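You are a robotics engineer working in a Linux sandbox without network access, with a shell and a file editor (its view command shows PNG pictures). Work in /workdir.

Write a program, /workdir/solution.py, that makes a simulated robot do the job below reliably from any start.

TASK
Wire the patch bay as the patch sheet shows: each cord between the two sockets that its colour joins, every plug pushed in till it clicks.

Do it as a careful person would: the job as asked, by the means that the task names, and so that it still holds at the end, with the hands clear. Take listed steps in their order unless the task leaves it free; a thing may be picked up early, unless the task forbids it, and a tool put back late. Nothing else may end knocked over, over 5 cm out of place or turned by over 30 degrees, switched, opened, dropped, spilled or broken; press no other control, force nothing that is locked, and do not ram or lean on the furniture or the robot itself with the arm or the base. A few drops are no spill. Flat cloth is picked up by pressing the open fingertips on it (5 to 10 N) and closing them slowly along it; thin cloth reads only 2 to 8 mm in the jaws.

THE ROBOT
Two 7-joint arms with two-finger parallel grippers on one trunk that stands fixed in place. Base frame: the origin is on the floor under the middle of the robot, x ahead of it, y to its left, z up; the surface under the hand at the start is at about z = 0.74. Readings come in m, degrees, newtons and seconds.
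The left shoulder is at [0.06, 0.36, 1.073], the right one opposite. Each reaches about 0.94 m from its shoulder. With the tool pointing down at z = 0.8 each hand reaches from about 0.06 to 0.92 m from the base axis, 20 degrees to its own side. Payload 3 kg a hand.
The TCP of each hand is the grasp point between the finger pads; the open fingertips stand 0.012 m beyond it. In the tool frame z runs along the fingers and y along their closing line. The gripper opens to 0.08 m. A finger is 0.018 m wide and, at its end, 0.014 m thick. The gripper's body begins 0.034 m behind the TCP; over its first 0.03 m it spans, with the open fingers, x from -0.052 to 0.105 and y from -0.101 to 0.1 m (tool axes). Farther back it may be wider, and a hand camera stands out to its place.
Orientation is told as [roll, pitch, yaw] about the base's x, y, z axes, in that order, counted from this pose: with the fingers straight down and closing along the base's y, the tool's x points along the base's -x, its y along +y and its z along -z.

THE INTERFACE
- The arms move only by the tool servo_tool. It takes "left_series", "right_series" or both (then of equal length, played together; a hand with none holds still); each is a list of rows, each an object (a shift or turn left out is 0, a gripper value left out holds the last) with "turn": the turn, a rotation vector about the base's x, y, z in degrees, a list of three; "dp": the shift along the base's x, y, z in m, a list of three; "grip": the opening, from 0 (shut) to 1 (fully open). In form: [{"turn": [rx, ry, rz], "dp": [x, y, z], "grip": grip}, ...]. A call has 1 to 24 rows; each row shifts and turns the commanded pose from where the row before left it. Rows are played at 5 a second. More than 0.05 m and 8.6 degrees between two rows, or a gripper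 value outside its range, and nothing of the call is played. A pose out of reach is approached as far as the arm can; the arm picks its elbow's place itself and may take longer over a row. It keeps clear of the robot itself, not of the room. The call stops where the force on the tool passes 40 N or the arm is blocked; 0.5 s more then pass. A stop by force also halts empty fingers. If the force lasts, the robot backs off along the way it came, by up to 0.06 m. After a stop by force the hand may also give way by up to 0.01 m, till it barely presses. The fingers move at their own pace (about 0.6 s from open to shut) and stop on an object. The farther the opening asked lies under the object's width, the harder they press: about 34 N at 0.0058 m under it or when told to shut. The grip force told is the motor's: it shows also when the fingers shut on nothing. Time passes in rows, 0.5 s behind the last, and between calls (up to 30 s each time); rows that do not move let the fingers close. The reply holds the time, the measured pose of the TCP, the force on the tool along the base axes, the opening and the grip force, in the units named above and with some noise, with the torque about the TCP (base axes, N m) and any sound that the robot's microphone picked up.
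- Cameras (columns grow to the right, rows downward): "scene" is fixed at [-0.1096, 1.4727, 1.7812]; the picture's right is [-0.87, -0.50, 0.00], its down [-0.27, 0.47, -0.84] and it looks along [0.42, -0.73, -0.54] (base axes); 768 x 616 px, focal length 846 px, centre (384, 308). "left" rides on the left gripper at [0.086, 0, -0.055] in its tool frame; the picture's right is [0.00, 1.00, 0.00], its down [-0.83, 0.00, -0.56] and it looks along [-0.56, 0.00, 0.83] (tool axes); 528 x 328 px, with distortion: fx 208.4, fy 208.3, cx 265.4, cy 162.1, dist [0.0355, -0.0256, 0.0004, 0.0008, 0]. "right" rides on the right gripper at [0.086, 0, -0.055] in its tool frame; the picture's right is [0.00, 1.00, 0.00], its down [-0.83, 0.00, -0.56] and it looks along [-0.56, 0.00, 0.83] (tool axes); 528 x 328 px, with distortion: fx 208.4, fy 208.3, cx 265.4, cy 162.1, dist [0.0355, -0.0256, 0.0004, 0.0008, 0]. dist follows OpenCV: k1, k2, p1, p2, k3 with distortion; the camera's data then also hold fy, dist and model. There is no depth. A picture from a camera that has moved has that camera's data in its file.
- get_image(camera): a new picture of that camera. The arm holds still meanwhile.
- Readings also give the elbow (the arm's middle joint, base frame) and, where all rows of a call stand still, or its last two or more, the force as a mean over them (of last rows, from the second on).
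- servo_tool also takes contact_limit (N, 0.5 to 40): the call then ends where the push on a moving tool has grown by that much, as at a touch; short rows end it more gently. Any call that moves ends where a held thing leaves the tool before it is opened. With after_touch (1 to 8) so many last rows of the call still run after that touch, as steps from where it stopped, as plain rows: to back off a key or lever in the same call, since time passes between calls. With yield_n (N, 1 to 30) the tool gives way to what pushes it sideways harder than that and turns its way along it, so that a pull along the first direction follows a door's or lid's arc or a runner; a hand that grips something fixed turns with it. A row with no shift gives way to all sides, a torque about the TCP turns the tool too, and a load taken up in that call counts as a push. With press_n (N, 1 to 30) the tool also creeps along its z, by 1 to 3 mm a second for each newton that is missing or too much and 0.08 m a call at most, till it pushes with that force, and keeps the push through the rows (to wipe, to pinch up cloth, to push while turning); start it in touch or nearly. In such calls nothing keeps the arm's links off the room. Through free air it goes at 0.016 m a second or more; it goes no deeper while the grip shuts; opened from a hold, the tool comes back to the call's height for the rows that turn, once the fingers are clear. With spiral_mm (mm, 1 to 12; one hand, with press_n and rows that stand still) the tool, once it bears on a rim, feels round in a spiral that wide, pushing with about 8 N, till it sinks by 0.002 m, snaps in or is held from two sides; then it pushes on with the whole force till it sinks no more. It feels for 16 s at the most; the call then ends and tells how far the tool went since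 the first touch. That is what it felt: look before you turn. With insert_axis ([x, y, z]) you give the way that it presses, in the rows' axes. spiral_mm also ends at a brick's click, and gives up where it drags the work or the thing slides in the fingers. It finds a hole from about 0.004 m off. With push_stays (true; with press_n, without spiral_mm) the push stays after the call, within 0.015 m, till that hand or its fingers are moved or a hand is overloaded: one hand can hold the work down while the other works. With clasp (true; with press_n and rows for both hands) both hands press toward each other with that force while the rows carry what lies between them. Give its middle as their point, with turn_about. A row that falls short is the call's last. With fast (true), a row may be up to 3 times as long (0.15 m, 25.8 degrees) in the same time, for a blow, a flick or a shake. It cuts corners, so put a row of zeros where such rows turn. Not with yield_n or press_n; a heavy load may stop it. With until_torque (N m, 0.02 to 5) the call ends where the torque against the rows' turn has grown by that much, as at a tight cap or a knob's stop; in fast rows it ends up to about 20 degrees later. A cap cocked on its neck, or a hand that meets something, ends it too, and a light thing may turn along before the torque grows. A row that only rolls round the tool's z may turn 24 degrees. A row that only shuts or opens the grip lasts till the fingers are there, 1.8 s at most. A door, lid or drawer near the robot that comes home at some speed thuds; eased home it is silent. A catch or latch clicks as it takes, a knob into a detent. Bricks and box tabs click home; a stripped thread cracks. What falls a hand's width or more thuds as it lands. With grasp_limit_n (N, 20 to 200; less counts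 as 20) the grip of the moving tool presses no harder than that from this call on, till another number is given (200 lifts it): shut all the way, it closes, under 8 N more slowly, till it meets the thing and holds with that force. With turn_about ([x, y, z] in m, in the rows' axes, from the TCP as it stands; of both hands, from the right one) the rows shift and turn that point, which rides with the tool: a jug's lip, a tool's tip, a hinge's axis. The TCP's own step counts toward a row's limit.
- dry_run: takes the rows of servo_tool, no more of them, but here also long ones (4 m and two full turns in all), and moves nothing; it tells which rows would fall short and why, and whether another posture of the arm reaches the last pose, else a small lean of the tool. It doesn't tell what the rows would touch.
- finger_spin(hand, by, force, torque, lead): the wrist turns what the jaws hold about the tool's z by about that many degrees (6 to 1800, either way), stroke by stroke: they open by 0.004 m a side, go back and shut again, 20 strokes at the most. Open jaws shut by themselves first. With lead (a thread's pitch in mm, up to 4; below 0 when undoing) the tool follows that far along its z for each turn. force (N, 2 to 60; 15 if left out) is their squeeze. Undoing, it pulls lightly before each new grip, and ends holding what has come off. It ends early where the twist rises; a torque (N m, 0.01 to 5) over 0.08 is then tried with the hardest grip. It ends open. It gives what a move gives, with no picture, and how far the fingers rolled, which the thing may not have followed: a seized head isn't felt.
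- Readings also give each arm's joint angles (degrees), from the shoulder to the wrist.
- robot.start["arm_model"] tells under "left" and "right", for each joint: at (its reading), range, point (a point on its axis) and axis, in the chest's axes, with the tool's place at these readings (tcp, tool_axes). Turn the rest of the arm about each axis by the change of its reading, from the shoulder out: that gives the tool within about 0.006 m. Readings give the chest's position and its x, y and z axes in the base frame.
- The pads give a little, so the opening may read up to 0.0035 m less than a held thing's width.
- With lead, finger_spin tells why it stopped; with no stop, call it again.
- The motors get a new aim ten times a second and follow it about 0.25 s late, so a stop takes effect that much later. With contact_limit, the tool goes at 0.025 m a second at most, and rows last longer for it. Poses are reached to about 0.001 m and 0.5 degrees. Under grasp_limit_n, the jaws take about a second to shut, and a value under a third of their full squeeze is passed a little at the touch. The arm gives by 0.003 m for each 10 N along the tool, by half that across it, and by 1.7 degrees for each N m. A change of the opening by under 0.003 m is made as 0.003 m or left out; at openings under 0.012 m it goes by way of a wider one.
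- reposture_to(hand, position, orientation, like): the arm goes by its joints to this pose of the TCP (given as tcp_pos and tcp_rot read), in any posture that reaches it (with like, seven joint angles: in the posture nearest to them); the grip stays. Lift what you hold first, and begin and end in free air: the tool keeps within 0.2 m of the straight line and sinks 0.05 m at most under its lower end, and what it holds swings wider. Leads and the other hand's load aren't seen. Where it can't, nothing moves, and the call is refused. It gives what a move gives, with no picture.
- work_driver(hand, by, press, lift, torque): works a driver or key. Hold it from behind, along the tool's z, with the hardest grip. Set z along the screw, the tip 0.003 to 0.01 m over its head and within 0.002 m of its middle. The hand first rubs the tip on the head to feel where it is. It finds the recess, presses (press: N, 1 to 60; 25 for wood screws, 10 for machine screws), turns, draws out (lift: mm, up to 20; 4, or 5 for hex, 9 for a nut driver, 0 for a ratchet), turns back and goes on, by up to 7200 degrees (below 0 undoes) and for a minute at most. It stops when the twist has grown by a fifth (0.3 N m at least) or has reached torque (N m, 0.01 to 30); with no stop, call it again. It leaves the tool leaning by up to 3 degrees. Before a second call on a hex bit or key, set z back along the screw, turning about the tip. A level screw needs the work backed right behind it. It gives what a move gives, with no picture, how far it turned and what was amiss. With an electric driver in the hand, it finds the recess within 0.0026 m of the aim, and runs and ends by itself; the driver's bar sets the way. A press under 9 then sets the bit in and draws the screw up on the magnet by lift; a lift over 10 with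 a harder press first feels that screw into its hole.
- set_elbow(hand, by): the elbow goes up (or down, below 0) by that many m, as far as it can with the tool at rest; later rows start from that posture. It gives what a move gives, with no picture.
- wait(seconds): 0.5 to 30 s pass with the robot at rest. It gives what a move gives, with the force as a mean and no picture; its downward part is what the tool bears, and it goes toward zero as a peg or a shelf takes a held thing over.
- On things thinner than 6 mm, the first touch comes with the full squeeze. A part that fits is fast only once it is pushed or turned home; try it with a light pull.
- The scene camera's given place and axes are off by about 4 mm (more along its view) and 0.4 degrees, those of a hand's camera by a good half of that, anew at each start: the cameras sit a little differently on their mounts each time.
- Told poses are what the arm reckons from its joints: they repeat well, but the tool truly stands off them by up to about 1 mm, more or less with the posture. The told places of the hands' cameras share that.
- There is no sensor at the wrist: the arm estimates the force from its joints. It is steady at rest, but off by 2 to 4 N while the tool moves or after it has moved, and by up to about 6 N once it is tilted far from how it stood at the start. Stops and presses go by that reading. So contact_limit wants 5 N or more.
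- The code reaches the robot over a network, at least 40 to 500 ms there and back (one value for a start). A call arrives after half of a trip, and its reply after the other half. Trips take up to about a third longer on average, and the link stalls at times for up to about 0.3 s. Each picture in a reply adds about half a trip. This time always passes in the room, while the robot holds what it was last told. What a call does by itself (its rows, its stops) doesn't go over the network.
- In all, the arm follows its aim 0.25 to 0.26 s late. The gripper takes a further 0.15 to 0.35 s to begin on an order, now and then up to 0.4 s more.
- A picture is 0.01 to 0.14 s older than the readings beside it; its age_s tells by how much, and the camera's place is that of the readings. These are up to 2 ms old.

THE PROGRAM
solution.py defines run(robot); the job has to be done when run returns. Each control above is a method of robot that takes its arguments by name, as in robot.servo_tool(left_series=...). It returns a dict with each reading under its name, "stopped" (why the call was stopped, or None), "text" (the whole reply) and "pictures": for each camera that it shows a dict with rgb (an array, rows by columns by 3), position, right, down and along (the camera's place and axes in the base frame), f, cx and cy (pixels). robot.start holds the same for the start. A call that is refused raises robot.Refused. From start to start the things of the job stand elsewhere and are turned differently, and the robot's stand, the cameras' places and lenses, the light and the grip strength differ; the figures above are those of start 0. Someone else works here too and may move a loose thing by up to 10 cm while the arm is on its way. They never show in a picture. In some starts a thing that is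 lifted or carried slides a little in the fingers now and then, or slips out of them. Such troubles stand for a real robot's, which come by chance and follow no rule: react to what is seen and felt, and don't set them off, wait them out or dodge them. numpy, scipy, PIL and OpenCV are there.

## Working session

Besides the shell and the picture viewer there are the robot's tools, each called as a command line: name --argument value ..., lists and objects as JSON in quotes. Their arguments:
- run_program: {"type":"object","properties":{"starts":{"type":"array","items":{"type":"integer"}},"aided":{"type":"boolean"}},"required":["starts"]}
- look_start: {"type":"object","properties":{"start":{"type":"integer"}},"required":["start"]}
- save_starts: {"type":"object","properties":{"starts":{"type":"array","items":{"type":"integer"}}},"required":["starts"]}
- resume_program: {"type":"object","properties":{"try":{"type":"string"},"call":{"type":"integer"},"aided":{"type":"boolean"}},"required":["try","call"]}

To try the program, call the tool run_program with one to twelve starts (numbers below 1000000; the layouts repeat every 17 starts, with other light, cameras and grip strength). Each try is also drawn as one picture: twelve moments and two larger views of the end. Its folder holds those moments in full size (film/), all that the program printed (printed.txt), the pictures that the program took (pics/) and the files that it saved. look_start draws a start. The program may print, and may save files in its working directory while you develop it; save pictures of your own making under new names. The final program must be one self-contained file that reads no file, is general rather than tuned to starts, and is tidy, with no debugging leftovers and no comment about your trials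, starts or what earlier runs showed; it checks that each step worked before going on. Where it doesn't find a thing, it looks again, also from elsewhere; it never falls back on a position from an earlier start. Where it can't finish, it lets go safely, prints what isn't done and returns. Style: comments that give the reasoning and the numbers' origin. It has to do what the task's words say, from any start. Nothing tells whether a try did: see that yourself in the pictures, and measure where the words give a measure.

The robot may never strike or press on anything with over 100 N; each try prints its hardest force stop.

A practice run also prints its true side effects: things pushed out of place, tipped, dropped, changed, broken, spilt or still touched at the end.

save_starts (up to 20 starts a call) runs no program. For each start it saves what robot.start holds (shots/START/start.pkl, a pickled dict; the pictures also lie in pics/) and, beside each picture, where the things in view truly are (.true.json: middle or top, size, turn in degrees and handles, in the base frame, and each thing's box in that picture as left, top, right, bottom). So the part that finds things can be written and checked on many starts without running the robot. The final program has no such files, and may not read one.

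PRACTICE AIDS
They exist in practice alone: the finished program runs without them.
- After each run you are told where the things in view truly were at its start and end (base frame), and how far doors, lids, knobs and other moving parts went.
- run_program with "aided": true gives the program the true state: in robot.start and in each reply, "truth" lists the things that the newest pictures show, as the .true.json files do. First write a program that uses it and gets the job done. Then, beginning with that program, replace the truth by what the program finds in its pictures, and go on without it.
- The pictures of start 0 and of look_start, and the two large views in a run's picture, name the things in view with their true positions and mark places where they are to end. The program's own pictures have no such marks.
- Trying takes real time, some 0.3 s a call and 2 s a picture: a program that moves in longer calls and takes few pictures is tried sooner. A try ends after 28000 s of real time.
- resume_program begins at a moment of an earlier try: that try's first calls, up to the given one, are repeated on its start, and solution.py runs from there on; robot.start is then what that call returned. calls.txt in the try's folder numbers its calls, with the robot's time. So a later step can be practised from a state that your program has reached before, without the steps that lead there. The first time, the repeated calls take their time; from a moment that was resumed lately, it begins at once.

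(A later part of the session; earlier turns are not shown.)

```bash
cd /workdir && wc -l src/*.py dev/wrap.py && cat src/10_base.py src/20_view.py
```

```text
   68 src/10_base.py
   86 src/20_view.py
  143 src/30_bay.py
   97 src/35_sheet.py
  299 src/40_plug.py
  148 src/50_arm.py
  169 src/60_plan.py
  134 src/70_rig.py
  471 src/80_job.py
   51 dev/wrap.py
 1666 total
import collections
import itertools

import cv2
import numpy as np
from scipy import ndimage, optimize
from scipy.spatial.transform import Rotation

# ---------------------------------------------------------------------------
# Geometry
# ---------------------------------------------------------------------------

UP = np.array([0.0, 0.0, 1.0])
FINGERS_DOWN = np.diag([-1.0, 1.0, -1.0])     # the tool's axes at roll = pitch = yaw = 0
SIDE = {"left": 1, "right": -1}               # sign of y on each hand's own side
OTHER = {"left": "right", "right": "left"}
CAMERA_AT = np.array([0.086, 0.0, -0.055])    # hand camera in the tool frame (data sheet)
CAMERA_ALONG = np.array([-0.56, 0.0, 0.83])
FULL_OPENING = 0.08
TABLE = 0.74


def unit(v):
    v = np.asarray(v, float)
    return v / np.maximum(np.linalg.norm(v, axis=-1, keepdims=True), 1e-12)


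def turn(axis, degrees):
    return Rotation.from_rotvec(unit(axis) * np.radians(degrees)).as_matrix()


def tool_axes(angles):
    """Tool orientation for (yaw, pitch, roll); a positive pitch lifts the camera and leans the hand away from it."""
    return Rotation.from_euler("ZYX", angles, degrees=True).as_matrix() @ FINGERS_DOWN


def wrist_range(hand, yaws):
    """Yaws counted the way that the wrist turns: about 78 +- 165 degrees inward."""
    middle = -78 * SIDE[hand]
    return (np.asarray(yaws, float) - middle + 180) % 360 - 180 + middle


def as_pose(hand, position, axes):
    """[x, y, z, yaw, pitch, roll]"""
    angles = Rotation.from_matrix(axes @ FINGERS_DOWN).as_euler("ZYX", degrees=True)
    angles[..., 0] = wrist_range(hand, angles[..., 0])
    return np.concatenate([position, angles], -1)


def shifted(pose, by):
    return pose + np.concatenate([by, np.zeros_like(by)], -1)


def heading(v):
    return np.degrees(np.arctan2(v[1], v[0]))


def angle_between(a, b):
    return np.degrees(np.arccos(np.clip(np.dot(unit(a), unit(b)), -1, 1)))


def grid(*axes):
    return np.stack(np.meshgrid(*axes, indexing="ij"), -1)


def tool_pose(reply, hand):
    axes = Rotation.from_euler("xyz", reply[hand + "_tcp_rot"], degrees=True).as_matrix()
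    return np.array(reply[hand + "_tcp_pos"], float), axes @ FINGERS_DOWN


# ---------------------------------------------------------------------------
# Pictures
# ---------------------------------------------------------------------------

class View:
    """One picture of a hand camera, with its lens, its place and the hand's pose."""

    def __init__(self, picture, hand, reading, mount):
        self.hand = hand
        self.rgb = np.asarray(picture["rgb"], np.float32)
        self.focal = np.array([picture["f"], picture.get("fy", picture["f"])])
        self.centre = np.array([picture["cx"], picture["cy"]])
        self.dist = np.array(picture.get("dist", np.zeros(5)), float)
        u, _, vt = np.linalg.svd(np.array([picture[k] for k in ("right", "down", "along")], float))
        self.told = np.array(picture["position"], float), u @ vt
        self.tcp, self.tool = tool_pose(reading, hand)
        self.opening = reading[hand + "_gripper_width"]
        self.remount(mount)
        self.free = self._unhidden()

    def remount(self, mount):
        """Correct the told camera pose by a shift (m) and a turn (rad) in the camera's axes."""
        place, axes = self.told
        self.place = place + mount[:3] @ axes
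        self.axes = Rotation.from_rotvec(mount[3:]).as_matrix() @ axes

    def project(self, points):
        """Pixels of base-frame points; points behind or far beside the lens land off the picture."""
        p = (np.asarray(points) - self.place) @ self.axes.T
        depth = np.maximum(p[..., 2], 1e-4)
        x, y = p[..., 0] / depth, p[..., 1] / depth
        r2 = np.minimum(x * x + y * y, 2.6)       # the polynomial folds back past the corners
        k1, k2, p1, p2, k3 = self.dist
        gain = 1 + r2 * (k1 + r2 * (k2 + r2 * k3))
        bent = np.stack([x * gain + 2 * p1 * x * y + p2 * (r2 + 2 * x * x),
                         y * gain + p1 * (r2 + 2 * y * y) + 2 * p2 * x * y], -1)
        return np.clip(bent * self.focal + self.centre, -3000, 3000)

    def rays(self, pixels):
        lens = np.array([[self.focal[0], 0, self.centre[0]], [0, self.focal[1], self.centre[1]], [0, 0, 1]])
        pixels = np.asarray(pixels, float)
        flat = cv2.undistortPoints(pixels.reshape(-1, 1, 2), lens, self.dist)[:, 0]
        return unit(np.c_[flat, np.ones(len(flat))] @ self.axes).reshape(*pixels.shape[:-1], 3)

    def at_height(self, pixels, z):
        rays = self.rays(pixels)
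        return self.place + rays * ((z - self.place[2]) / np.minimum(rays[..., 2:], -1e-3))

    def on_plane(self, frame, axis, level=0.0):
        """For every pixel: where it looks at the plane on which a frame's coordinate `axis` is `level`, in that frame."""
        rows, columns = self.free.shape
        rays = self.rays(grid(np.arange(columns), np.arange(rows)).swapaxes(0, 1)) @ frame.axes
        eye = frame.local(self.place)
        reach = (level - eye[axis]) / (rays[..., axis] + 1e-12)
        return eye + rays * np.where(reach > 0, reach, 1e3)[..., None]

    def look_up(self, image, points):
        """Values of a picture-sized array at base-frame points, 0 off the picture."""
        return sample(image, self.project(points))

    def _unhidden(self):
        """1 where the hand's own fingers and palm do not cover the picture."""
        mask = np.ones(self.rgb.shape[:2], np.uint8)
        for sign in (1, -1):
            for near, far in zip(FINGER_SECTIONS, FINGER_SECTIONS[1:]):
                corners = [(x, sign * (self.opening / 2 + y), z) for z, half, inner, outer in (near, far)
                           for x in (-half, half) for y in (inner, outer)]
                pixels = self.project(self.tcp + np.array(corners) @ self.tool.T)
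                cv2.fillConvexPoly(mask, cv2.convexHull(np.round(pixels).astype(np.int32)), 0)
        mask[-8:] = 0
        return cv2.erode(mask, np.ones((5, 5), np.uint8)).astype(np.float32)


def sample(image, pixels):
    flat = pixels.reshape(-1, 2).astype(np.float32)
    padded = np.pad(flat, ((0, -len(flat) % 512), (0, 0))).reshape(-1, 512, 2)    # remap wants a 2-D map
    values = cv2.remap(image, padded, None, cv2.INTER_LINEAR).reshape(-1, *image.shape[2:])
    return values[:len(flat)].reshape(*pixels.shape[:-1], *image.shape[2:])


# A finger's cross-sections from tip to root: z, half width, inner and outer y beyond half the opening.
FINGER_SECTIONS = [(0.012, 0.009, 0.0, 0.0145), (-0.007, 0.009, 0.0, 0.015),
                   (-0.009, 0.009, 0.007, 0.016), (-0.026, 0.0105, 0.012, 0.027),
                   (-0.045, 0.0105, 0.012, 0.027)]
```

```bash
cd /workdir && cat src/80_job.py
```

```text
# ---------------------------------------------------------------------------
# The job
# ---------------------------------------------------------------------------
# A cord is springy, and with one end plugged in its other end would come to rest where no hand has room. So both
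# plugs are taken first: one hand picks a plug up and lets the cord hang, and the other hand takes the hanging plug.

EYE_HEIGHT = 1.12             # of a camera that looks down on the cords, its fingers at the free height
HANG_OFFSET = 0.075           # how far the stiff cord holds its hanging plug out from under the hand
HELD_WIDTH = (0.0115, 0.0155)  # the jaws on a barrel: 0.014 less the pads' give
OVER_ARCHES = 1.07            # TCP height at which a held plug's tip clears the cords that are in
MOST_GOES = 24                # steps for one cord; it takes four if all goes well


class Job:
    def __init__(self, robot):
        self.rig = Rig(robot)
        self.bay = self.sheet = self.wiring = None
        self.seated = {}          # socket: colour
        self.goals = {}           # hand: its socket for the cord in work, the hand that plugs in first coming first
        self.holds = {}           # hand: its plug, in the tool frame
        self.doubted = set()      # hands whose plug did not go in, and has to be taken anew
        self.ways_out = {}        # hand: poses that lead back into free air
        self.last_seen = {}       # colour: where to look first for its loose plugs
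        self.failed = []          # grasps that did not work
        self.hangings = 0         # in a row, without a catch

    # -- Looking --------------------------------------------------------------

    def survey(self):
        """Find the bay, calibrate the cameras on it, read the sheet and see where the cords lie."""
        rig = self.rig
        sides = {hand: [rig.look_from(hand, [0.56, 0.42 * s, EYE_HEIGHT], 30)] for hand, s in SIDE.items()}
        for hand, s in SIDE.items():
            sides[hand].append(rig.look_from(hand, [0.56, 0.18 * s, EYE_HEIGHT], 20))
        views = [view for pair in sides.values() for view in pair]
        readings = []
        for attempt, (hand, s) in itertools.product(range(3), SIDE.items()):
            rough = find_bay(views)
            x, y = rough.origin[:2] if rough else (0.65, 0.1 * s * attempt)
            rig.park(OTHER[hand])
            x -= 0.04 * attempt
            views.append(rig.look_from(hand, [x - 0.03, y + 0.14 * s, 1.09], 0, yaw=-70 * s))
            views.append(rig.look_from(hand, [x - 0.04, y + 0.02 * s, 1.09], 15, yaw=-20 * s))
            if len(readings) < 2:
                readings.append(rig.look_from(hand, [x - 0.06, y + 0.04 * s * attempt, 1.16], -20))
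            if hand == "right" and rough and (fit := fit_bay(rough, views)):
                self.bay, rig.mounts = fit
                break
        else:
            raise Setback("the patch bay was not found")
        self.read_wiring(readings)
        for pair in sides.values():
            for view in pair:
                add_evidence(view, self.bay, self.sheet)
            self.take_stock(pair)

    def read_wiring(self, views):
        """Two pictures have to agree on the wiring."""
        found = []
        shifts = iter([(0, 0.12), (0, -0.12), (-0.08, 0), (0.05, 0.05), (-0.08, 0.25), (-0.08, -0.25)])
        while True:
            if views:
                view = views.pop()
                view.remount(self.rig.mounts[view.hand])
            elif shift := next(shifts, None):
                camera = np.r_[self.bay.origin[:2] + shift - [0.06, 0], 1.16]
                view = self.rig.look_from(self.clear_for(camera), camera, -25)
            else:
                raise Setback("the patch sheet could not be read")
            if reading := read_sheet(view):
                if reading[1] in found:
                    self.sheet, self.wiring = reading
                    return
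                found.append(reading[1])

    def clear_for(self, point, hand=None):
        """The hand for work at a point; the other one gets out of its way."""
        hand = hand or ("left" if point[1] > 0 else "right")
        self.rig.park(OTHER[hand])
        return hand

    def bare_room(self):
        return Room(self.bay, self.sheet, self.seated)

    def take_stock(self, views):
        """The loose plugs and the cords that the views show."""
        loose = []
        for colour in self.wiring:
            if free_ends := 2 - list(self.seated.values()).count(colour):
                plugs = self.loose_plugs(views, colour)[:free_ends]
                if plugs:
                    self.last_seen[colour] = np.mean([p.middle for p in plugs if p.score > plugs[0].score - 0.3], 0)
                loose += plugs
        return Room(self.bay, self.sheet, self.seated, loose, trace_cords(*views[:2]))

    def loose_plugs(self, views, colour):
        return [plug for plug in find_plugs(views, colour) if all(
            np.linalg.norm(plug.middle - self.bay.socket(s) - SHOULDER * UP) > 0.015 for s in self.seated)]

    def look_at(self, point):
        """Two pictures from above, 0.16 m apart and askew, so that cords along x and along y both get a depth."""
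        hand = self.clear_for(point)
        views = []
        for dx, dy in ((-0.08, -0.065), (0.01, 0.065)):
            camera = np.array([np.clip(point[0], 0.44, 0.64) + dx, point[1] + dy * SIDE[hand], EYE_HEIGHT])
            # The camera looks 34 degrees ahead of the fingers; the point should show a little over the middle.
            ahead = np.degrees(np.arctan2(point[0] - camera[0], EYE_HEIGHT - TABLE))
            views.append(self.rig.look_from(hand, camera, np.clip(26 - ahead, 0, 30)))
            add_evidence(views[-1], self.bay, self.sheet)
        return views

    def locate(self, colour):
        """(room, loose plugs of that colour): first where they were last seen, then all over the table."""
        x, y, _ = self.bay.origin
        search = [(x - 0.1, y + 0.1), (x - 0.1, y - 0.1), (0.5, 0.4), (0.5, -0.4), (0.7, 0.45), (0.7, -0.45),
                  (0.38, 0.1), (0.38, -0.1), (x + 0.08, y)]
        places = ([self.last_seen[colour]] if colour in self.last_seen else []) + [np.array(p) for p in search]
        for place in places:
            for _ in range(2):
                room = self.take_stock(self.look_at(place))
                plugs = [p for p in room.loose if p.colour == colour]
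                if any(p.score > 0.55 for p in plugs):
                    return room, [p for p in plugs if p.score > 0.55]
                if not plugs:
                    break
                place = plugs[0].middle + [0.03, 0.02, 0]     # a doubtful match: look again, a little from the side
        raise Setback(f"no loose {colour} plug was found")

    def glance(self, hand):
        view = self.rig.picture(hand)
        add_evidence(view, self.bay, self.sheet)
        return view

    def examine(self, sockets):
        """{socket: how far short of home its plug stands, or None}, from two pictures aslant from the front."""
        middle = np.mean([self.bay.socket(s) for s in sockets], 0)
        hand, views = self.clear_for(middle), []
        for side in (SIDE[hand], -SIDE[hand]):
            views.append(self.rig.look_from(hand, [self.bay.origin[0] - 0.22, middle[1] + 0.06 * side, 1.03], -10, yaw=-10 * side))
            add_evidence(views[-1], self.bay, self.sheet)
        colours = {s: colour for colour, ends in self.wiring.items() for s in ends}
        found = {s: (standing_out(views, colours[s], self.bay.socket(s)), standing_out.debug) for s in sockets}
        note("examine", [(s, d) for s, (_, d) in found.items()])
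        return {s: h for s, (h, _) in found.items()}

    # -- Taking hold ----------------------------------------------------------

    def suits(self, hand, slant):
        return 0 < -slant <= MOST_SLANT[self.goals[hand][0]]

    def pick(self, colour):
        """Take one of a cord's plugs off the table, after a last look from close by."""
        rig = self.rig
        room, plugs = self.locate(colour)
        grasps = [g for plug in plugs for hand, arm in rig.arms.items() for g in plan_grasps(room, hand, arm, plug)]
        for grasp in grasps:      # a hold that doesn't suit has to be changed, and what has failed once may fail again
            grasp.cost += 5 * (not self.suits(grasp.hand, grasp.slant))
            grasp.cost += sum(2 + 4 * (abs(grasp.slant - failed.slant) < 20) for failed in self.failed
                              if np.linalg.norm(grasp.plug.middle - failed.plug.middle) < 0.015)
        if not (grasp := cheapest(grasps)):
            raise Setback(f"there is no room to take a {colour} plug")
        note("pick", colour, [p.score for p in plugs], grasp.plug.middle, grasp.hand, grasp.pose[3:], grasp.slant, grasp.opening, grasp.cost)
        hand = self.clear_for(None, grasp.hand)
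        self.failed.append(grasp)
        rig.travel(hand, shifted(grasp.pose, STAND_OFF * grasp.out), opening=grasp.opening, step=0.035)
        plug = refine([self.glance(hand)], grasp.plug, 0.003, 0.08, level=True)       # one picture can't tell the height
        note("close", plug.score, (plug.middle - grasp.plug.middle) * 1e3, angle_between(plug.pin, grasp.plug.pin))
        if plug.score < 0.45:
            raise Setback(f"the {colour} plug is no longer where it was")
        grasp = cheapest(g for g in plan_grasps(room, hand, rig.arms[hand], plug)
                         if g.slant == grasp.slant and rig.miss(hand, shifted(g.pose, STAND_OFF * g.out)) < 0.035)
        if not grasp:
            raise Setback(f"there is no room to take the {colour} plug")
        self.ways_out[hand] = [shifted(grasp.pose, 0.03 * grasp.out + 0.03 * UP)]
        rig.move(hand, shifted(grasp.pose, 0.025 * grasp.out), within=0.0012, step=0.015, opening=grasp.opening)
        stopped = rig.servo(hand, grasp.pose, step=0.005, contact_limit=TOUCH)
        if stopped: note("down", rig.pose(hand) - grasp.pose)
        if rig.miss(hand, grasp.pose) > 0.003:
            raise Setback(f"the fingers met something on their way to the {colour} plug")
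        held = in_hand(rig.pose(hand), plug)
        self.grip(hand, Plug(colour, held.middle * [1, 0, 1], held.pin * [1, 0, 1]))      # closing centres and lines it up
        self.carry({hand: self.ways_out.pop(hand)}, step=0.012)
        self.failed.pop()

    def grip(self, hand, held):
        self.rig.set_opening(hand, 0)
        note("grip", self.rig.width(hand))
        self.rig.picture(hand); tag(self.rig, hand, "taken", held)
        if not self.has_plug(hand):
            raise Setback(f"the {hand} hand missed the {held.colour} plug")
        self.holds[hand] = held
        self.doubted.discard(hand)

    def has_plug(self, hand):
        return HELD_WIDTH[0] < self.rig.width(hand) < HELD_WIDTH[1]

    def carry(self, ways, step=0.03, within=0.01, **options):
        self.rig.go(ways, step=step, within=within, **options)
        for hand, held in self.holds.items():
            self.last_seen[held.colour] = self.rig.pose(hand)[:3]
            if not self.has_plug(hand):
                raise Setback(f"the {held.colour} plug slipped out of the {hand} hand")

    def station(self, taker):
        """The spot on the table over which a hand takes a hanging plug: clear of the bay by that hand's bulk."""
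        x, y, _ = self.bay.origin
        return np.array([x - (0.2 if self.goals[taker][0] == BACK else 0.15), y / 2 + 0.03 * SIDE[OTHER[taker]], TABLE])

    def hang(self, hand):
        """Lift the whole cord, pass in front of the bay and let its free plug hang still over the station."""
        here, held = self.rig.pose(hand), self.holds[hand]
        slant = slant_of(held)
        yaw = leaning(hand, held, 90 if slant > 0 else 110 if self.goals[hand][0] == BACK else 35)
        yaw += 45 * (self.hangings % 3) * np.sign(-78 * SIDE[hand] - yaw)     # shows the cord's bends from another side
        self.hangings += 1
        # With the held plug nearly level its cord droops in a plain arc; over an upright one it would loop.
        angles = np.array([yaw, 80 * np.sign(slant) - slant, 0])
        over = (self.station(OTHER[hand]) - HANG_OFFSET * np.sign(slant) * turn(UP, yaw)[:, 0])[:2]
        # The tip hangs 0.38 to 0.42 m below the hand. Set down, it stops swinging; lifted slowly, it stays still.
        high, down, up = (np.r_[over, TABLE + height, angles] for height in (0.46, 0.365, 0.425))
        way = [np.r_[here[:2], max(here[2], 0.95), here[3], (here[4] + high[4]) / 2, 0],
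               np.r_[(here[0] + 2 * high[0]) / 3, here[1], high[2], (here[3] + yaw) / 2, high[4:]], high]
        self.carry({hand: way}, within=0.02)
        self.carry({hand: [down]}, step=0.015)
        self.carry({hand: [up]}, step=0.003)

    def find_hanging(self, hand, colour):
        """(hanging plug, its cord), from two pictures from the side."""
        spot, views = self.station(hand) + 0.07 * UP, []
        for inward in (50, 105)[::-1 if self.goals[hand][0] == BACK else 1]:
            angles = np.array([-SIDE[hand] * inward, -25, 0])
            pose = np.r_[spot + 0.02 * UP - tool_axes(angles) @ (0.23 * CAMERA_ALONG + CAMERA_AT), angles]
            self.rig.move(hand, pose, within=0.02, opening=FULL_OPENING)
            views.append(self.glance(hand))
            truth(self.rig, colour, spot)
        plugs = [find_hanging_white(views, spot)] if colour == "white" else self.loose_plugs(views, colour)
        note("hanging", [((p.middle - spot) * 1e3, p.pin, p.score) for p in plugs])
        for plug in plugs:
            if plug.score > 0.45 and np.linalg.norm(plug.middle - spot) < 0.12:
                tag(self.rig, hand, "far", in_hand(self.rig.pose(hand), plug))
                return plug, follow_cord(views, plug)
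        raise Setback(f"the hanging {colour} plug was not seen")

    def take_hanging(self):
        """The free hand takes the other end of the cord."""
        rig, (carrier, held) = self.rig, *self.holds.items()
        hand = OTHER[self.clear_for(None, carrier)]
        self.hang(carrier)
        plug, cord = self.find_hanging(hand, held.colour)
        grasp = plan_hanging_grasp(self.bare_room(), hand, rig.arms[hand], plug, cord, self.goals[hand][0])
        if not grasp:
            raise Setback(f"the hanging {held.colour} plug is out of reach")
        note("take", hand, grasp.pose[3:], slant_of(grasp.held), grasp.gap, grasp.cost)
        # The hand turns about where its camera can't meet the cord.
        aside = np.r_[self.station(hand) + [-0.02, 0.2 * SIDE[hand], 0.13], grasp.pose[3], grasp.pose[4] / 2, 0]
        rig.move(hand, np.r_[aside[:3], rig.pose(hand)[3:]], aside, grasp.start, step=0.035)
        self.ways_out[hand] = [grasp.start, aside]
        rig.move(hand, grasp.pose, step=0.01, within=0.001)
        rig.picture(hand); tag(rig, hand, "round", in_hand(rig.pose(hand), plug))
        self.grip(hand, grasp.held)
        del self.ways_out[hand]
        self.hangings = 0

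    def side_by_side(self, height):
        """The hands that hold the cord go in front of the bay, 0.25 m apart."""
        x, y, _ = self.bay.origin
        self.carry({hand: [np.r_[x - 0.19, y / 2 + 0.125 * SIDE[hand], height, self.bearing(hand)]] for hand in self.holds},
                   step=0.025, within=0.02)

    def bearing(self, hand):
        """Turned much as at its socket, and leaning just a little."""
        held = self.holds[hand]
        return np.array([leaning(hand, held, 110 if self.goals[hand][0] == BACK else 20), -20 * np.sign(slant_of(held)), 0])

    def let_go(self, hand):
        """Stand the held plug on the table and open."""
        rig = self.rig
        pose = rig.pose(hand)
        tip = tool_axes(pose[3:]) @ self.holds[hand].at(TIP)
        rig.servo(hand, np.r_[pose[:2], TABLE + max(-tip[2], 0.045) + 0.004, pose[3:]], step=0.015)
        self.release(hand, FULL_OPENING / 2)

    def release(self, hand, opening):
        """Open, back off along the fingers and on to the leaning side, clear of the cords before the hand rights itself."""
        rig = self.rig
        self.holds.pop(hand, None)
        self.ways_out.pop(hand, None)
        rig.set_opening(hand, opening)
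        back = shifted(rig.pose(hand), -0.05 * tool_axes(rig.pose(hand)[3:])[:, 2])
        lean = lean_of(back)
        clear = shifted(back, 0.07 * unit([min(lean[0], 0), lean[1], 0]) + 0.03 * UP)
        rig.servo(hand, back, clear * [1, 1, 1, 1, 0.5, 1], step=0.015)
        rig.park(hand)

    # -- Plugging in ----------------------------------------------------------

    def plan(self, hand, held):
        socket = self.goals[hand]
        room = Room(self.bay, self.sheet, {s: colour for s, colour in self.seated.items() if s != socket})
        if not (insertion := plan_insertion(room, hand, self.rig.arms[hand], held, socket)):
            self.doubted.add(hand)
            raise Setback(f"there is no room to put the {held.colour} plug in")
        note("plan", held.colour, socket, hand, insertion.pose[3], slant_of(held), insertion.regrip, insertion.cost, np.linalg.norm((insertion.way_in - insertion.pose)[:2]))
        return insertion

    def plug_in_first(self, hand):
        """Both hands bring the cord over the arches of those that are in, and down on either side of them. The other
        hand keeps in front and to its own side, near enough for the 0.37 m of cord to stay slack."""
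        other, insertion = OTHER[hand], self.plan(hand, self.holds[hand])
        way = [np.r_[insertion.way_in[:2], OVER_ARCHES, insertion.pose[3], self.bearing(hand)[1:]], insertion.way_in,
               shifted(insertion.pose, HOVER * UP)]
        escort = [np.r_[pose[:2] + [-0.19, 0.11 * SIDE[other]], z, self.bearing(other)]
                  for pose, z in zip(way, (OVER_ARCHES, 1.01, 0.96))]
        self.side_by_side(OVER_ARCHES)
        self.carry({hand: way[:2], other: escort[:2]}, step=0.025)
        if _SCENE: self.rig.robot.get_image(camera="scene")
        self.ways_out[hand] = way[:0:-1]
        self.carry({hand: way[2:], other: escort[2:]}, step=0.015)
        self.insert(insertion)

    def plug_in_second(self, hand):
        insertion = self.plan(hand, self.holds[hand])
        self.carry({hand: [insertion.way_in]}, step=0.02)
        if _SCENE: self.rig.robot.get_image(camera="scene")
        self.ways_out[hand] = [shifted(insertion.pose, HOVER * UP), insertion.way_in]
        self.carry({hand: self.ways_out[hand][:1]}, step=0.015)
        self.insert(insertion)

    def insert(self, insertion):
        """From over the socket: find it, push the plug home and let go."""
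        hand = insertion.hand
        self.doubted.add(hand)
        self.rig.picture(hand); tag(self.rig, hand, "hover", self.holds[hand])
        self.find_hole(insertion)
        if insertion.regrip:
            self.take_again(insertion, STEEP_SLANT)
        self.press_home(insertion)

    def find_hole(self, insertion):
        """Feel for the hole till the pin is well in. The jaws centre a plug, so it is least sure along the lean."""
        rig, hand, seated = self.rig, insertion.hand, insertion.pose
        for offset in (0, 0.004, -0.004, 0.008, -0.008, 0.012, -0.012):
            aim = shifted(seated, offset * lean_of(seated))
            way = [shifted(aim, (PIN_LENGTH + 0.008) * UP)]
            if offset:
                way.insert(0, np.r_[rig.pose(hand)[:2], way[0][2:]])
            self.carry({hand: way}, step=0.008, within=0.0007)
            rig.servo(hand, shifted(aim, DETENT * UP), step=0.003, contact_limit=TOUCH)
            short = rig.pose(hand)[2] - seated[2]
            note("peck", offset, short, rig.reading[hand + "_wrist_force"])
            if DETENT + 0.006 < short < PIN_LENGTH - 0.004:       # caught in the mouth
                self.press(hand, 9)
            if rig.pose(hand)[2] < seated[2] + PIN_LENGTH - 0.008:
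                return
        raise Setback(f"the {self.holds[hand].colour} plug did not find its socket")

    def take_again(self, insertion, slant):
        """With the pin in its socket: loosen the fingers, so that the plug stands true, and take it anew."""
        rig, hand = self.rig, insertion.hand
        held = self.holds.pop(hand)
        middle = rig.pose(hand)[:3] + tool_axes(rig.pose(hand)[3:]) @ held.middle
        mouth, held = self.bay.socket(insertion.socket), ideal_hold(held.colour, slant)
        short = np.clip(middle[2] - mouth[2] - SHOULDER, DETENT + 0.001, DETENT + 0.004)
        rig.set_opening(hand, OPENINGS[1])
        rig.servo(hand, holding(held, mouth + (SHOULDER + short) * UP, insertion.pose[3]), step=0.01)
        self.grip(hand, held)
        self.doubted.add(hand)

    def press(self, hand, force):
        """True if it clicked."""
        before = self.rig.pose(hand)
        reply = self.rig.call("servo_tool", **{hand + "_series": [{}] * 2}, press_n=force, spiral_mm=6, insert_axis=[0, 0, -1])
        note("press", force, reply["stopped"], self.rig.pose(hand) - before, reply.get("heard"))
        return "snap" in str(reply.get("heard", ""))

    def press_home(self, insertion):
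        """A plug that is held a little askew binds, so it is taken anew if the first push fails."""
        hand = insertion.hand
        colour = self.holds[hand].colour
        for force in (24, 26, 30):
            if self.has_plug(hand) and self.press(hand, force):
                self.seated[insertion.socket] = colour
                return self.release(hand, OPENINGS[1])
            if force == 24:
                self.take_again(insertion, max(slant_of(self.holds[hand]), STEEP_SLANT))
        raise Setback(f"the {colour} plug did not click")

    def take_standing(self, hand, colour, short):
        """Take hold of the plug that stands in a hand's socket, `short` of home."""
        held = ideal_hold(colour, STEEP_SLANT)
        insertion = self.plan(self.clear_for(None, hand), held)
        pose = shifted(insertion.pose, short * UP)
        back = shifted(pose, -0.04 * tool_axes(pose[3:])[:, 2])
        self.rig.travel(hand, insertion.way_in, opening=OPENINGS[1], step=0.035)
        self.ways_out[hand] = [back, insertion.way_in]
        self.rig.move(hand, back, pose, step=0.01, within=0.001)
        self.grip(hand, held)
        self.ways_out[hand][0] = shifted(insertion.pose, HOVER * UP)
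        return insertion

    def unplug(self, hand, colour):
        insertion = self.take_standing(hand, colour, 0)
        self.carry({hand: self.ways_out[hand][:1]}, step=0.003)
        del self.seated[insertion.socket], self.ways_out[hand]
        self.carry({hand: [insertion.way_in, np.r_[insertion.way_in[:2], OVER_ARCHES, self.bearing(hand)]]}, step=0.02)

    # -- The whole job --------------------------------------------------------

    def advance(self, colour):
        """One step towards wiring a cord."""
        (lead, first), (follower, second) = self.goals.items()
        unfit = [hand for hand, held in self.holds.items() if hand in self.doubted or not self.suits(hand, slant_of(held))]
        if first in self.seated:
            if follower not in self.holds:
                self.unplug(lead, colour)
            elif unfit:
                self.let_go(follower)
            else:
                self.plug_in_second(follower)
        elif not self.holds:
            self.pick(colour)
        elif len(self.holds) == 1:
            self.take_hanging()
        elif unfit:
            self.side_by_side(0.93)
            self.let_go(unfit[0])
        else:
            self.plug_in_first(lead)

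    def recover(self):
        for hand in list(self.holds):
            if not self.has_plug(hand):
                del self.holds[hand]
        for hand in list(self.ways_out):
            way = self.ways_out.pop(hand)
            if hand in self.holds:
                self.rig.servo(hand, np.r_[self.rig.pose(hand)[:2], way[0][2:]], step=0.005)
            self.rig.servo(hand, *way, step=0.015, opening=None if hand in self.holds else max(self.rig.width(hand), OPENINGS[0]))
        for hand in SIDE:
            if hand not in self.holds:
                self.rig.park(hand)

    def wire(self):
        for colour, first, second in working_order(self.wiring):
            lead = "left" if first[1] < COLUMNS / 2 else "right"      # it leans out over its own end of the bay
            self.goals = {lead: first, OTHER[lead]: second}
            for _ in range(MOST_GOES):
                if second in self.seated:
                    break
                try:
                    self.advance(colour)
                except Setback as setback:
                    print(f"Trying again: {setback}.")
                    self.recover()
            if _SCENE: self.rig.robot.get_image(camera="scene")
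            self.examine([first, second])


def run(robot):
    job = Job(robot)
    try:
        job.survey()
        job.wire()
        job.examine([s for s in job.seated if s[1] < 4])
        job.examine([s for s in job.seated if s[1] >= 4])
    except Setback as setback:
        print(f"Stopped: {setback}.")
    for hand in SIDE:
        job.rig.park(hand)
```

```bash
cd /workdir && cat src/50_arm.py src/60_plan.py
```

```text
# ---------------------------------------------------------------------------
# What the arm can reach, and what the hand would touch
# ---------------------------------------------------------------------------

REST = np.array([0.0, -10.0, 0.0, 135.0, 0.0, 55.0, 0.0])    # joint angles with the hand ahead of its shoulder


class Arm:
    """The arm's joints, worked for many poses at once."""

    def __init__(self, start, hand):
        model, chest = start["arm_model"][hand], np.array(start["chest axes"])
        self.zero = np.array(model["at"])
        self.low, self.high = np.array(model["range"]).T
        self.points = start["chest position"] + np.array(model["point"]) @ chest
        self.joint_axes = unit(np.array(model["axis"]) @ chest)
        self.tcp, self.tool = tool_pose(start, hand)
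        _, _, tcp, tool = self.forward(REST[None])
        self.rest_pose = as_pose(hand, tcp[0], tool[0])

    def forward(self, joints):
        rotation, offset = np.tile(np.eye(3), (len(joints), 1, 1)), np.zeros((len(joints), 3))
        points, axes = [], []
        for point, axis, angle in zip(self.points, self.joint_axes, np.radians(joints - self.zero).T):
            points.append(rotation @ point + offset)
            axes.append(rotation @ axis)
            rotation = rotation @ Rotation.from_rotvec(angle[:, None] * axis).as_matrix()
            offset = points[-1] - rotation @ point
        return np.stack(points, 1), np.stack(axes, 1), rotation @ self.tcp + offset, rotation @ self.tool

    def postures(self, poses):
        """Follow a straight way from rest to each pose. Returns joint angles, their places and the miss in m."""
        joints = np.tile(REST, (len(poses), 1))
        for share in np.r_[np.linspace(0, 1, 13)[1:], np.ones(8)]:
            goal = self.rest_pose + share * (poses - self.rest_pose)
            points, axes, tcp, tool = self.forward(joints)
            twist = Rotation.from_matrix(tool_axes(goal[:, 3:]) @ tool.transpose(0, 2, 1)).as_rotvec()
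            error = np.c_[goal[:, :3] - tcp, 0.3 * twist]        # a radian counts as 0.3 m
            jacobian = np.concatenate([np.cross(axes, tcp[:, None] - points), 0.3 * axes], 2)
            inverse = jacobian @ np.linalg.inv(jacobian.transpose(0, 2, 1) @ jacobian + 4e-4 * np.eye(6))
            pull = 0.1 * np.radians(REST - joints) * (share < 1)
            rest = error - np.einsum("nj,nji->ni", pull, jacobian)
            step = np.degrees(pull + np.einsum("nji,ni->nj", inverse, rest))
            joints = np.clip(joints + np.clip(step, -20, 20), self.low, self.high)
        return joints, points, np.linalg.norm(error, axis=1)

    def strain(self, poses):
        """0 for an easy pose, growing near the joints' limits, infinite where out of reach."""
        joints, points, miss = self.postures(poses)
        margin = np.minimum(joints - self.low, self.high - joints)
        margin[:, 3] = np.minimum(margin[:, 3], joints[:, 3] - 35)        # the elbow is straight at 27 degrees
        cost = (np.maximum(1 - margin / 25, 0) ** 2).sum(1) * 4 + (joints[:, 4] / 100) ** 2
        return np.where((miss < 0.003) & (points[:, 4, 2] > BAY_TOP + 0.085), cost, np.inf)    # the wrist's bulk


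def box(x, y, z, tilt=0):
    """A part of the hand from its extents in the tool frame; each has its mirror image in y."""
    low, high = np.array([x, y, z]).T
    return (low + high) / 2, (high - low) / 2, turn([0, 1, 0], tilt)


def hand_boxes(opening):
    """The fingertips first. From the data sheet, and from touching the table at several tilts."""
    gap = opening / 2
    return [box((-0.009, 0.009), (gap, gap + 0.0145), (-0.008, 0.012)),
            box((-0.0095, 0.0095), (gap + 0.005, gap + 0.021), (-0.018, -0.008)),
            box((-0.0105, 0.0105), (gap + 0.008, gap + 0.027), (-0.036, -0.018)),
            box((-0.02, 0.02), (0, 0.102), (-0.1, -0.034)),                       # body
            box((-0.029, 0.029), (0, 0.05), (-0.11, -0.065)),                     # where it thickens to its mount
            box((-0.052, 0), (0, 0.018), (-0.08, -0.043)),                        # the block opposite the camera
            box((0.081, 0.105), (0, 0.013), (-0.078, -0.053), tilt=-34),          # camera
            box((0.02, 0.09), (0, 0.007), (-0.089, -0.079), tilt=-20),            # its bracket
            box((-0.04, 0.04), (0, 0.092), (-0.155, -0.108)),                     # guide handle and cable
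            box((-0.046, 0.046), (0, 0.046), (-0.26, -0.1))]                      # wrist


def in_tool(poses, points):
    """Coordinates of every point in the tool frame of every pose."""
    return ((points - poses[:, None, :3]) @ tool_axes(poses[:, 3:])).astype(np.float32)


def distances(local, boxes):
    """Distance of tool-frame points from the nearest of the boxes."""
    local = np.stack([local[..., 0], np.abs(local[..., 1]), local[..., 2]], -1)
    nearest = np.full(local.shape[:-1], np.inf, np.float32)
    for middle, half, axes in boxes:
        beyond = np.abs((local - middle.astype(np.float32)) @ axes.astype(np.float32)) - half.astype(np.float32)
        np.maximum(beyond, 0, out=beyond)
        np.minimum(nearest, np.einsum("...i,...i", beyond, beyond), out=nearest)
    return np.sqrt(nearest)


def lowest_point(poses, boxes):
    corners = np.concatenate([middle + (grid(*[(-1, 1)] * 3).reshape(-1, 3) * half) @ axes.T
                              for middle, half, axes in boxes])
    corners = np.r_[corners, corners * [1, -1, 1]]
    return poses[:, 2] + (tool_axes(poses[:, 3:])[:, 2] @ corners.T).min(1)


def arch(first, second):
    """Points 0.01 m apart on a cord between two seated plugs: it stands up as half an ellipse, 0.16 m high."""
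    angles = np.linspace(0, np.pi, 37)[:, None]
    return (first + second) / 2 + np.cos(angles) * (first - second) / 2 + (SEATED_HEIGHT + 0.16 * np.sin(angles)) * UP


class Room:
    """Rigid things that the hand must keep off, and loose ones that it had better not brush."""

    def __init__(self, bay, sheet, seated, loose=(), cords=()):
        case = grid(np.linspace(-1, 1, 14), np.linspace(-1, 1, 38), [0]).reshape(-1, 3) * [*BAY_HALF, 0]
        rim = case[(np.abs(case[:, :2]) > BAY_HALF - 1e-4).any(1)]
        face = grid([0], np.linspace(-1, 1, 22) * SHEET_HALF_WIDTH, np.linspace(*SHEET_SPAN, 16)).reshape(-1, 3)
        brackets = [(x, y * (BAY_HALF[1] + 0.01), -0.04) for x in (-0.012, 0.012) for y in (1, -1)]
        gland = [(BAY_HALF[0] + x, -0.135, -0.025) for x in (0.01, 0.03)]         # where the bay's own cable leaves
        parts = [(bay.world(np.r_[case, rim - 0.015 * UP, rim - 0.03 * UP]), 0), (sheet.world(face), 0.012),
                 (bay.world(brackets), 0.012), (bay.world(gland), 0.018)]
        parts += [(bay.socket(s) + np.outer(np.arange(0.005, SEATED_HEIGHT + 0.002, 0.008), UP), BARREL) for s in seated]
        self.rigid = np.concatenate([points for points, _ in parts])
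        self.radii = np.concatenate([np.full(len(points), radius) for points, radius in parts])
        self.arches = np.concatenate([np.zeros((0, 3))] + [arch(bay.socket(a), bay.socket(b)) for a, b in
                                                           itertools.combinations(seated, 2) if seated[a] == seated[b]])
        self.bay, self.loose, self.cords = bay, loose, dict(cords)

    def clearance(self, poses, opening):
        """Least distance of the hand from anything rigid; the fingertips may go down to the table."""
        boxes = hand_boxes(opening)
        near = np.linalg.norm(self.rigid - poses[:, :3].mean(0), axis=1) < 0.3 + np.ptp(poses[:, :3], axis=0).max()
        gaps = distances(in_tool(poses, self.rigid[near]), boxes) - self.radii[near]
        return np.minimum(gaps.min(1, initial=1), lowest_point(poses, boxes[1:]) - TABLE)

    def brushing(self, poses, opening, besides=None):
        """A cost for the cords and loose plugs that the hand would push aside."""
        boxes = hand_boxes(opening)
        # An arch gives way easily at its top, less so just over a plug.
        depth = np.maximum(1 - distances(in_tool(poses, self.arches), boxes) / 0.01, 0)
        cost = depth @ (0.015 / (self.arches[:, 2] - BAY_TOP - SEATED_HEIGHT + 0.02))
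        soft = np.concatenate([np.zeros((0, 3)), *self.cords.values()])
        soft = soft[np.linalg.norm(soft - poses[:, :3].mean(0), axis=1) < 0.25]
        if besides:
            soft = soft[off_axis(soft, besides) > 0.012]
        cost += 0.3 * np.sqrt((distances(in_tool(poses, soft), boxes) < 0.003).sum(1))
        for plug in self.loose:
            if not besides or np.linalg.norm(plug.middle - besides.middle) > 0.008:
                gaps = distances(in_tool(poses, plug.at(np.linspace(HEEL, TIP, 9))), boxes)
                cost += np.maximum(np.r_[[BARREL] * 5, [PIN] * 4] + 0.002 - gaps, 0).max(1) / 0.002
        return cost


# ---------------------------------------------------------------------------
# Planning grasps and insertions
# ---------------------------------------------------------------------------
# A plug is held at a slant between the fingertips, so that its cord passes the palm. Stood upright over a socket,
# the hand then leans by that same slant. It is counted negative where the cord leaves on the camera's side; only
# then is the camera uppermost at the socket, and clear of the bay.

SLANTS = (-58, -66, -74, -90, -110, 50, 70, 90, 110)      # degrees; under 56 the camera would touch the table
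MOST_SLANT = {BACK: 60, FRONT: 76}            # beyond that the hand would come down on the bay
STEEP_SLANT = -46             # taken once a socket has the pin, where the hand would come too close
LEAN = {BACK: 105, FRONT: 0}  # which way a hand leans at a socket: out along the row, or towards the robot
GRIP_AT = -0.011              # far back on the barrel, which keeps the hand high over the bay
OPENINGS = (0.028, 0.021)     # round a 0.014 barrel; the narrow one fits between close neighbours
DETENT = 0.01                 # how far short of home a pin meets the socket's spring
HOVER = PIN_LENGTH + 0.01     # over its seat, a plug's tip clears the bay and a cord that lies on it
STAND_OFF = 0.055             # where the last look is taken before the fingers go down


class Plan:
    def __init__(self, hand, pose, cost, **details):
        self.hand, self.pose, self.cost = hand, pose, cost
        self.__dict__.update(details)


def cheapest(plans):
    return min((p for p in plans if p and np.isfinite(p.cost)), key=lambda p: p.cost, default=None)


def tightness(clearance):
    return np.where(clearance < 0.002, np.inf, (np.maximum(0.014 - clearance, 0) / 0.008) ** 2)


def in_hand(pose, plug):
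    axes = tool_axes(pose[3:])
    return Plug(plug.colour, (plug.middle - pose[:3]) @ axes, plug.pin @ axes)


def slant_of(held):
    return np.degrees(np.arctan2(held.pin[0], held.pin[2]))


def holding(held, middles, yaws):
    """Hand poses that stand the held plug upright with its middle at the given places."""
    angles = np.stack([yaws, np.full(np.shape(yaws), -slant_of(held)), np.zeros(np.shape(yaws))], -1)
    return np.concatenate([middles - tool_axes(angles) @ held.middle, angles], -1)


def leaning(hand, held, inward):
    """The yaw at which a hand with an upright plug leans `inward` degrees round from the robot towards its own side."""
    return wrist_range(hand, -SIDE[hand] * inward + 180 * (slant_of(held) < 0))


def caught_cords(room, plug, poses, opening):
    """Per pose: how many points of foreign cord lie under or between the fingertips."""
    jaws = [box((-0.012, 0.012), (0, opening / 2 + 0.0145), (-0.012, 0.02))]
    count = np.zeros(len(poses))
    for colour, points in room.cords.items():
        gap = off_axis(points, plug)
        foreign = points[(gap < 0.04) & (gap > (0.012 if colour in (plug.colour, "white") else 0.004))]
        count += (distances(in_tool(poses, foreign), jaws) < 0.001).sum(1)
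    return count


def plan_grasps(room, hand, arm, plug):
    """The best grasp at each slant."""
    top = unit(UP - plug.pin[2] * plug.pin + 1e-6)
    outs, axes, slants = [], [], []
    for roll, slant in itertools.product(range(0, 360, 15), SLANTS):
        out = turn(plug.pin, roll) @ top
        sine, cosine = np.sin(np.radians(abs(slant))), np.cos(np.radians(slant))
        x, z = np.sign(slant) * (sine * plug.pin + cosine * out), cosine * plug.pin - sine * out
        if z[2] < -0.6 and out[2] > -0.2 and abs(np.cross(z, x)[2]) < 0.55:
            outs.append(out), axes.append(np.c_[x, np.cross(z, x), z]), slants.append(slant)
    if not outs:
        return []
    outs, slants = np.array(outs), np.array(slants)
    # Taken square on, the pads lie evenly about the TCP; slanted, they reach further forward.
    on_axis = as_pose(hand, plug.at(np.where(np.abs(slants) < 80, GRIP_AT, -0.003)), np.array(axes))
    plans = []
    for opening in OPENINGS:
        # The fingertips stay 0.7 mm over the table, which leaves the plug's axis up to 9 mm beyond the TCP.
        sunk = TABLE + 0.0007 - lowest_point(on_axis, hand_boxes(opening)[:1])
        offset = np.maximum(sunk / np.maximum(outs[:, 2], 0.05), 0.003)
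        poses = shifted(on_axis, offset[:, None] * outs)
        way = [shifted(poses, step * outs) for step in (0, 0.02, STAND_OFF)] + [shifted(poses, STAND_OFF * outs + 0.05 * UP)]
        cost = (tightness(np.min([room.clearance(p, opening) for p in way], 0)) + arm.strain(poses)
                + room.brushing(poses, opening, plug) + 0.5 * room.brushing(way[2], opening, plug)
                + np.where(offset < 0.0098, np.maximum(offset - 0.0085, 0) / 0.001, np.inf)
                + 0.7 * caught_cords(room, plug, poses, opening) + (poses[:, 5] / 25) ** 2
                + 0.8 * (opening != OPENINGS[0]))
        plans += [Plan(hand, poses[i], cost[i], plug=plug, out=outs[i], opening=opening, slant=slants[i])
                  for i in range(len(poses))]
    return [best for slant in SLANTS if (best := cheapest(p for p in plans if p.slant == slant))]


def plan_hanging_grasp(room, hand, arm, plug, cord, row):
    """The grasp on a hanging plug, which the lightest touch on its wavy cord would push away. The hand comes in
    off-centre, and if need be askew, so that its camera passes beside the cord; closing sets the plug straight."""
    tilt = Rotation.align_vectors([plug.pin], [-UP])[0].as_matrix()
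    ways, holds, costs = [], [], []
    for slant, extra, side, skew in itertools.product((-50, -58, -68), range(-30, 61, 15), (1, -1), (0, 8, 16)):
        if -slant <= MOST_SLANT[row]:
            held = ideal_hold(plug.colour, slant)
            axes = tilt @ tool_axes(np.array([leaning(hand, held, LEAN[row] + extra), -slant, 0]))
            out = np.cross(plug.pin, axes[:, 1])
            axes = turn(out, -side * skew) @ axes
            pose = as_pose(hand, plug.at(GRIP_AT) - axes @ held.at(GRIP_AT) + side * 0.022 * axes[:, 1], axes)
            ways.append([shifted(pose, back * out) for back in (0.075, 0.05, 0.025, 0.0125, 0)])
            holds.append(held)
            # Rather on the hand's own side of the cord, which will be led away to the other hand.
            costs.append((extra / 45) ** 2 + (skew / 12) ** 2 + (pose[5] / 25) ** 2 - 0.3 * side * axes[1, 1] * SIDE[hand])
    poses, shape = np.reshape(ways, (-1, 6)), np.shape(ways)[:2]
    to_cord = distances(in_tool(poses, cord), hand_boxes(FULL_OPENING)[3:]).min(1).reshape(shape).min(1)
    costs = (costs + (np.maximum(0.02 - to_cord, 0) / 0.006) ** 2 + arm.strain(poses).reshape(shape).mean(1)
             + tightness(room.clearance(poses, FULL_OPENING).reshape(shape).min(1))
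             + room.brushing(poses, FULL_OPENING).reshape(shape).max(1))
    return cheapest(Plan(hand, way[-1], cost, start=way[0], held=held, gap=gap) for way, held, cost, gap in zip(ways, holds, costs, to_cord))


def ideal_hold(colour, slant):
    """A plug in the tool frame, its axis 0.004 m beyond the TCP, where the pads have most of its barrel."""
    sine, cosine = np.sin(np.radians(slant)), np.cos(np.radians(slant))
    pin = np.array([sine, 0, cosine])
    return Plug(colour, -GRIP_AT * pin + 0.004 * np.array([cosine, 0, -sine]), pin)


def plan_insertion(room, hand, arm, held, socket):
    """The hand's best pose with the held plug seated, and whether it has to take a steeper hold halfway."""
    extras = np.arange(-45, 61, 7.5)
    yaws = leaning(hand, held, LEAN[socket[0]] + extras)
    seat = room.bay.socket(socket) + SHOULDER * UP
    poses = holding(held, seat, yaws)
    above = shifted(poses, HOVER * UP)
    cost = (arm.strain(np.r_[poses, above]).reshape(2, -1).mean(0) + (extras / 40) ** 2
            + room.brushing(poses, OPENINGS[1]) + 0.5 * room.brushing(above, OPENINGS[1]))
    hovering, seated, halfway, steep = (room.clearance(p, OPENINGS[1]) for p in (
        above, poses, shifted(poses, DETENT * UP), holding(ideal_hold(held.colour, STEEP_SLANT), seat, yaws)))
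    costs = {False: cost + tightness(np.minimum(hovering, seated)),
             True: cost + tightness(np.min([hovering, halfway, steep], 0)) + 1}
    plan = cheapest(Plan(hand, pose, c, socket=socket, regrip=regrip) for regrip in costs for pose, c in zip(poses, costs[regrip]))
    if plan:
        plan.way_in = plan_way_in(room, arm, plan.pose)
    return plan


def lean_of(pose):
    """The level direction from a socket to the hand that holds a plug upright over it."""
    return unit(tool_axes(pose[3:])[:, 2] * [-1, -1, 0])


def plan_way_in(room, arm, seated):
    """The pose from which the hand comes level to a socket, on the side that it leans to, which is free of plugs.
    From there it pushes the other cords aside; from above it would press them down over the socket."""
    lean = lean_of(seated)
    aside = unit([min(lean[0], 0), lean[1], 0])               # not backwards: reach is short there, and the sheet near
    poses = shifted(seated, HOVER * UP + np.outer(np.arange(0.04, 0.15, 0.02), aside))
    good = np.cumprod(np.isfinite(arm.strain(poses)) & (room.clearance(poses, OPENINGS[1]) > 0.005))
    # An arch may lean 0.08 m out of the plane of its plugs.
    near = distances(in_tool(poses, room.arches), hand_boxes(OPENINGS[1])).min(1, initial=1) < 0.08
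    return poses[min(near.sum(), max(good.sum() - 1, 0))]


def working_order(wiring):
    """[(colour, first socket, second socket)]. A hand needs room on one side of a socket, so the back row is filled
    from the middle outward, and each cord's back plug goes in before its front plug."""
    cords = [(colour, *sorted(ends)) for colour, ends in wiring.items()]
    return sorted(cords, key=lambda cord: (cord[1][0], abs(cord[1][1] - (COLUMNS - 1) / 2), cord[1][1]))
```

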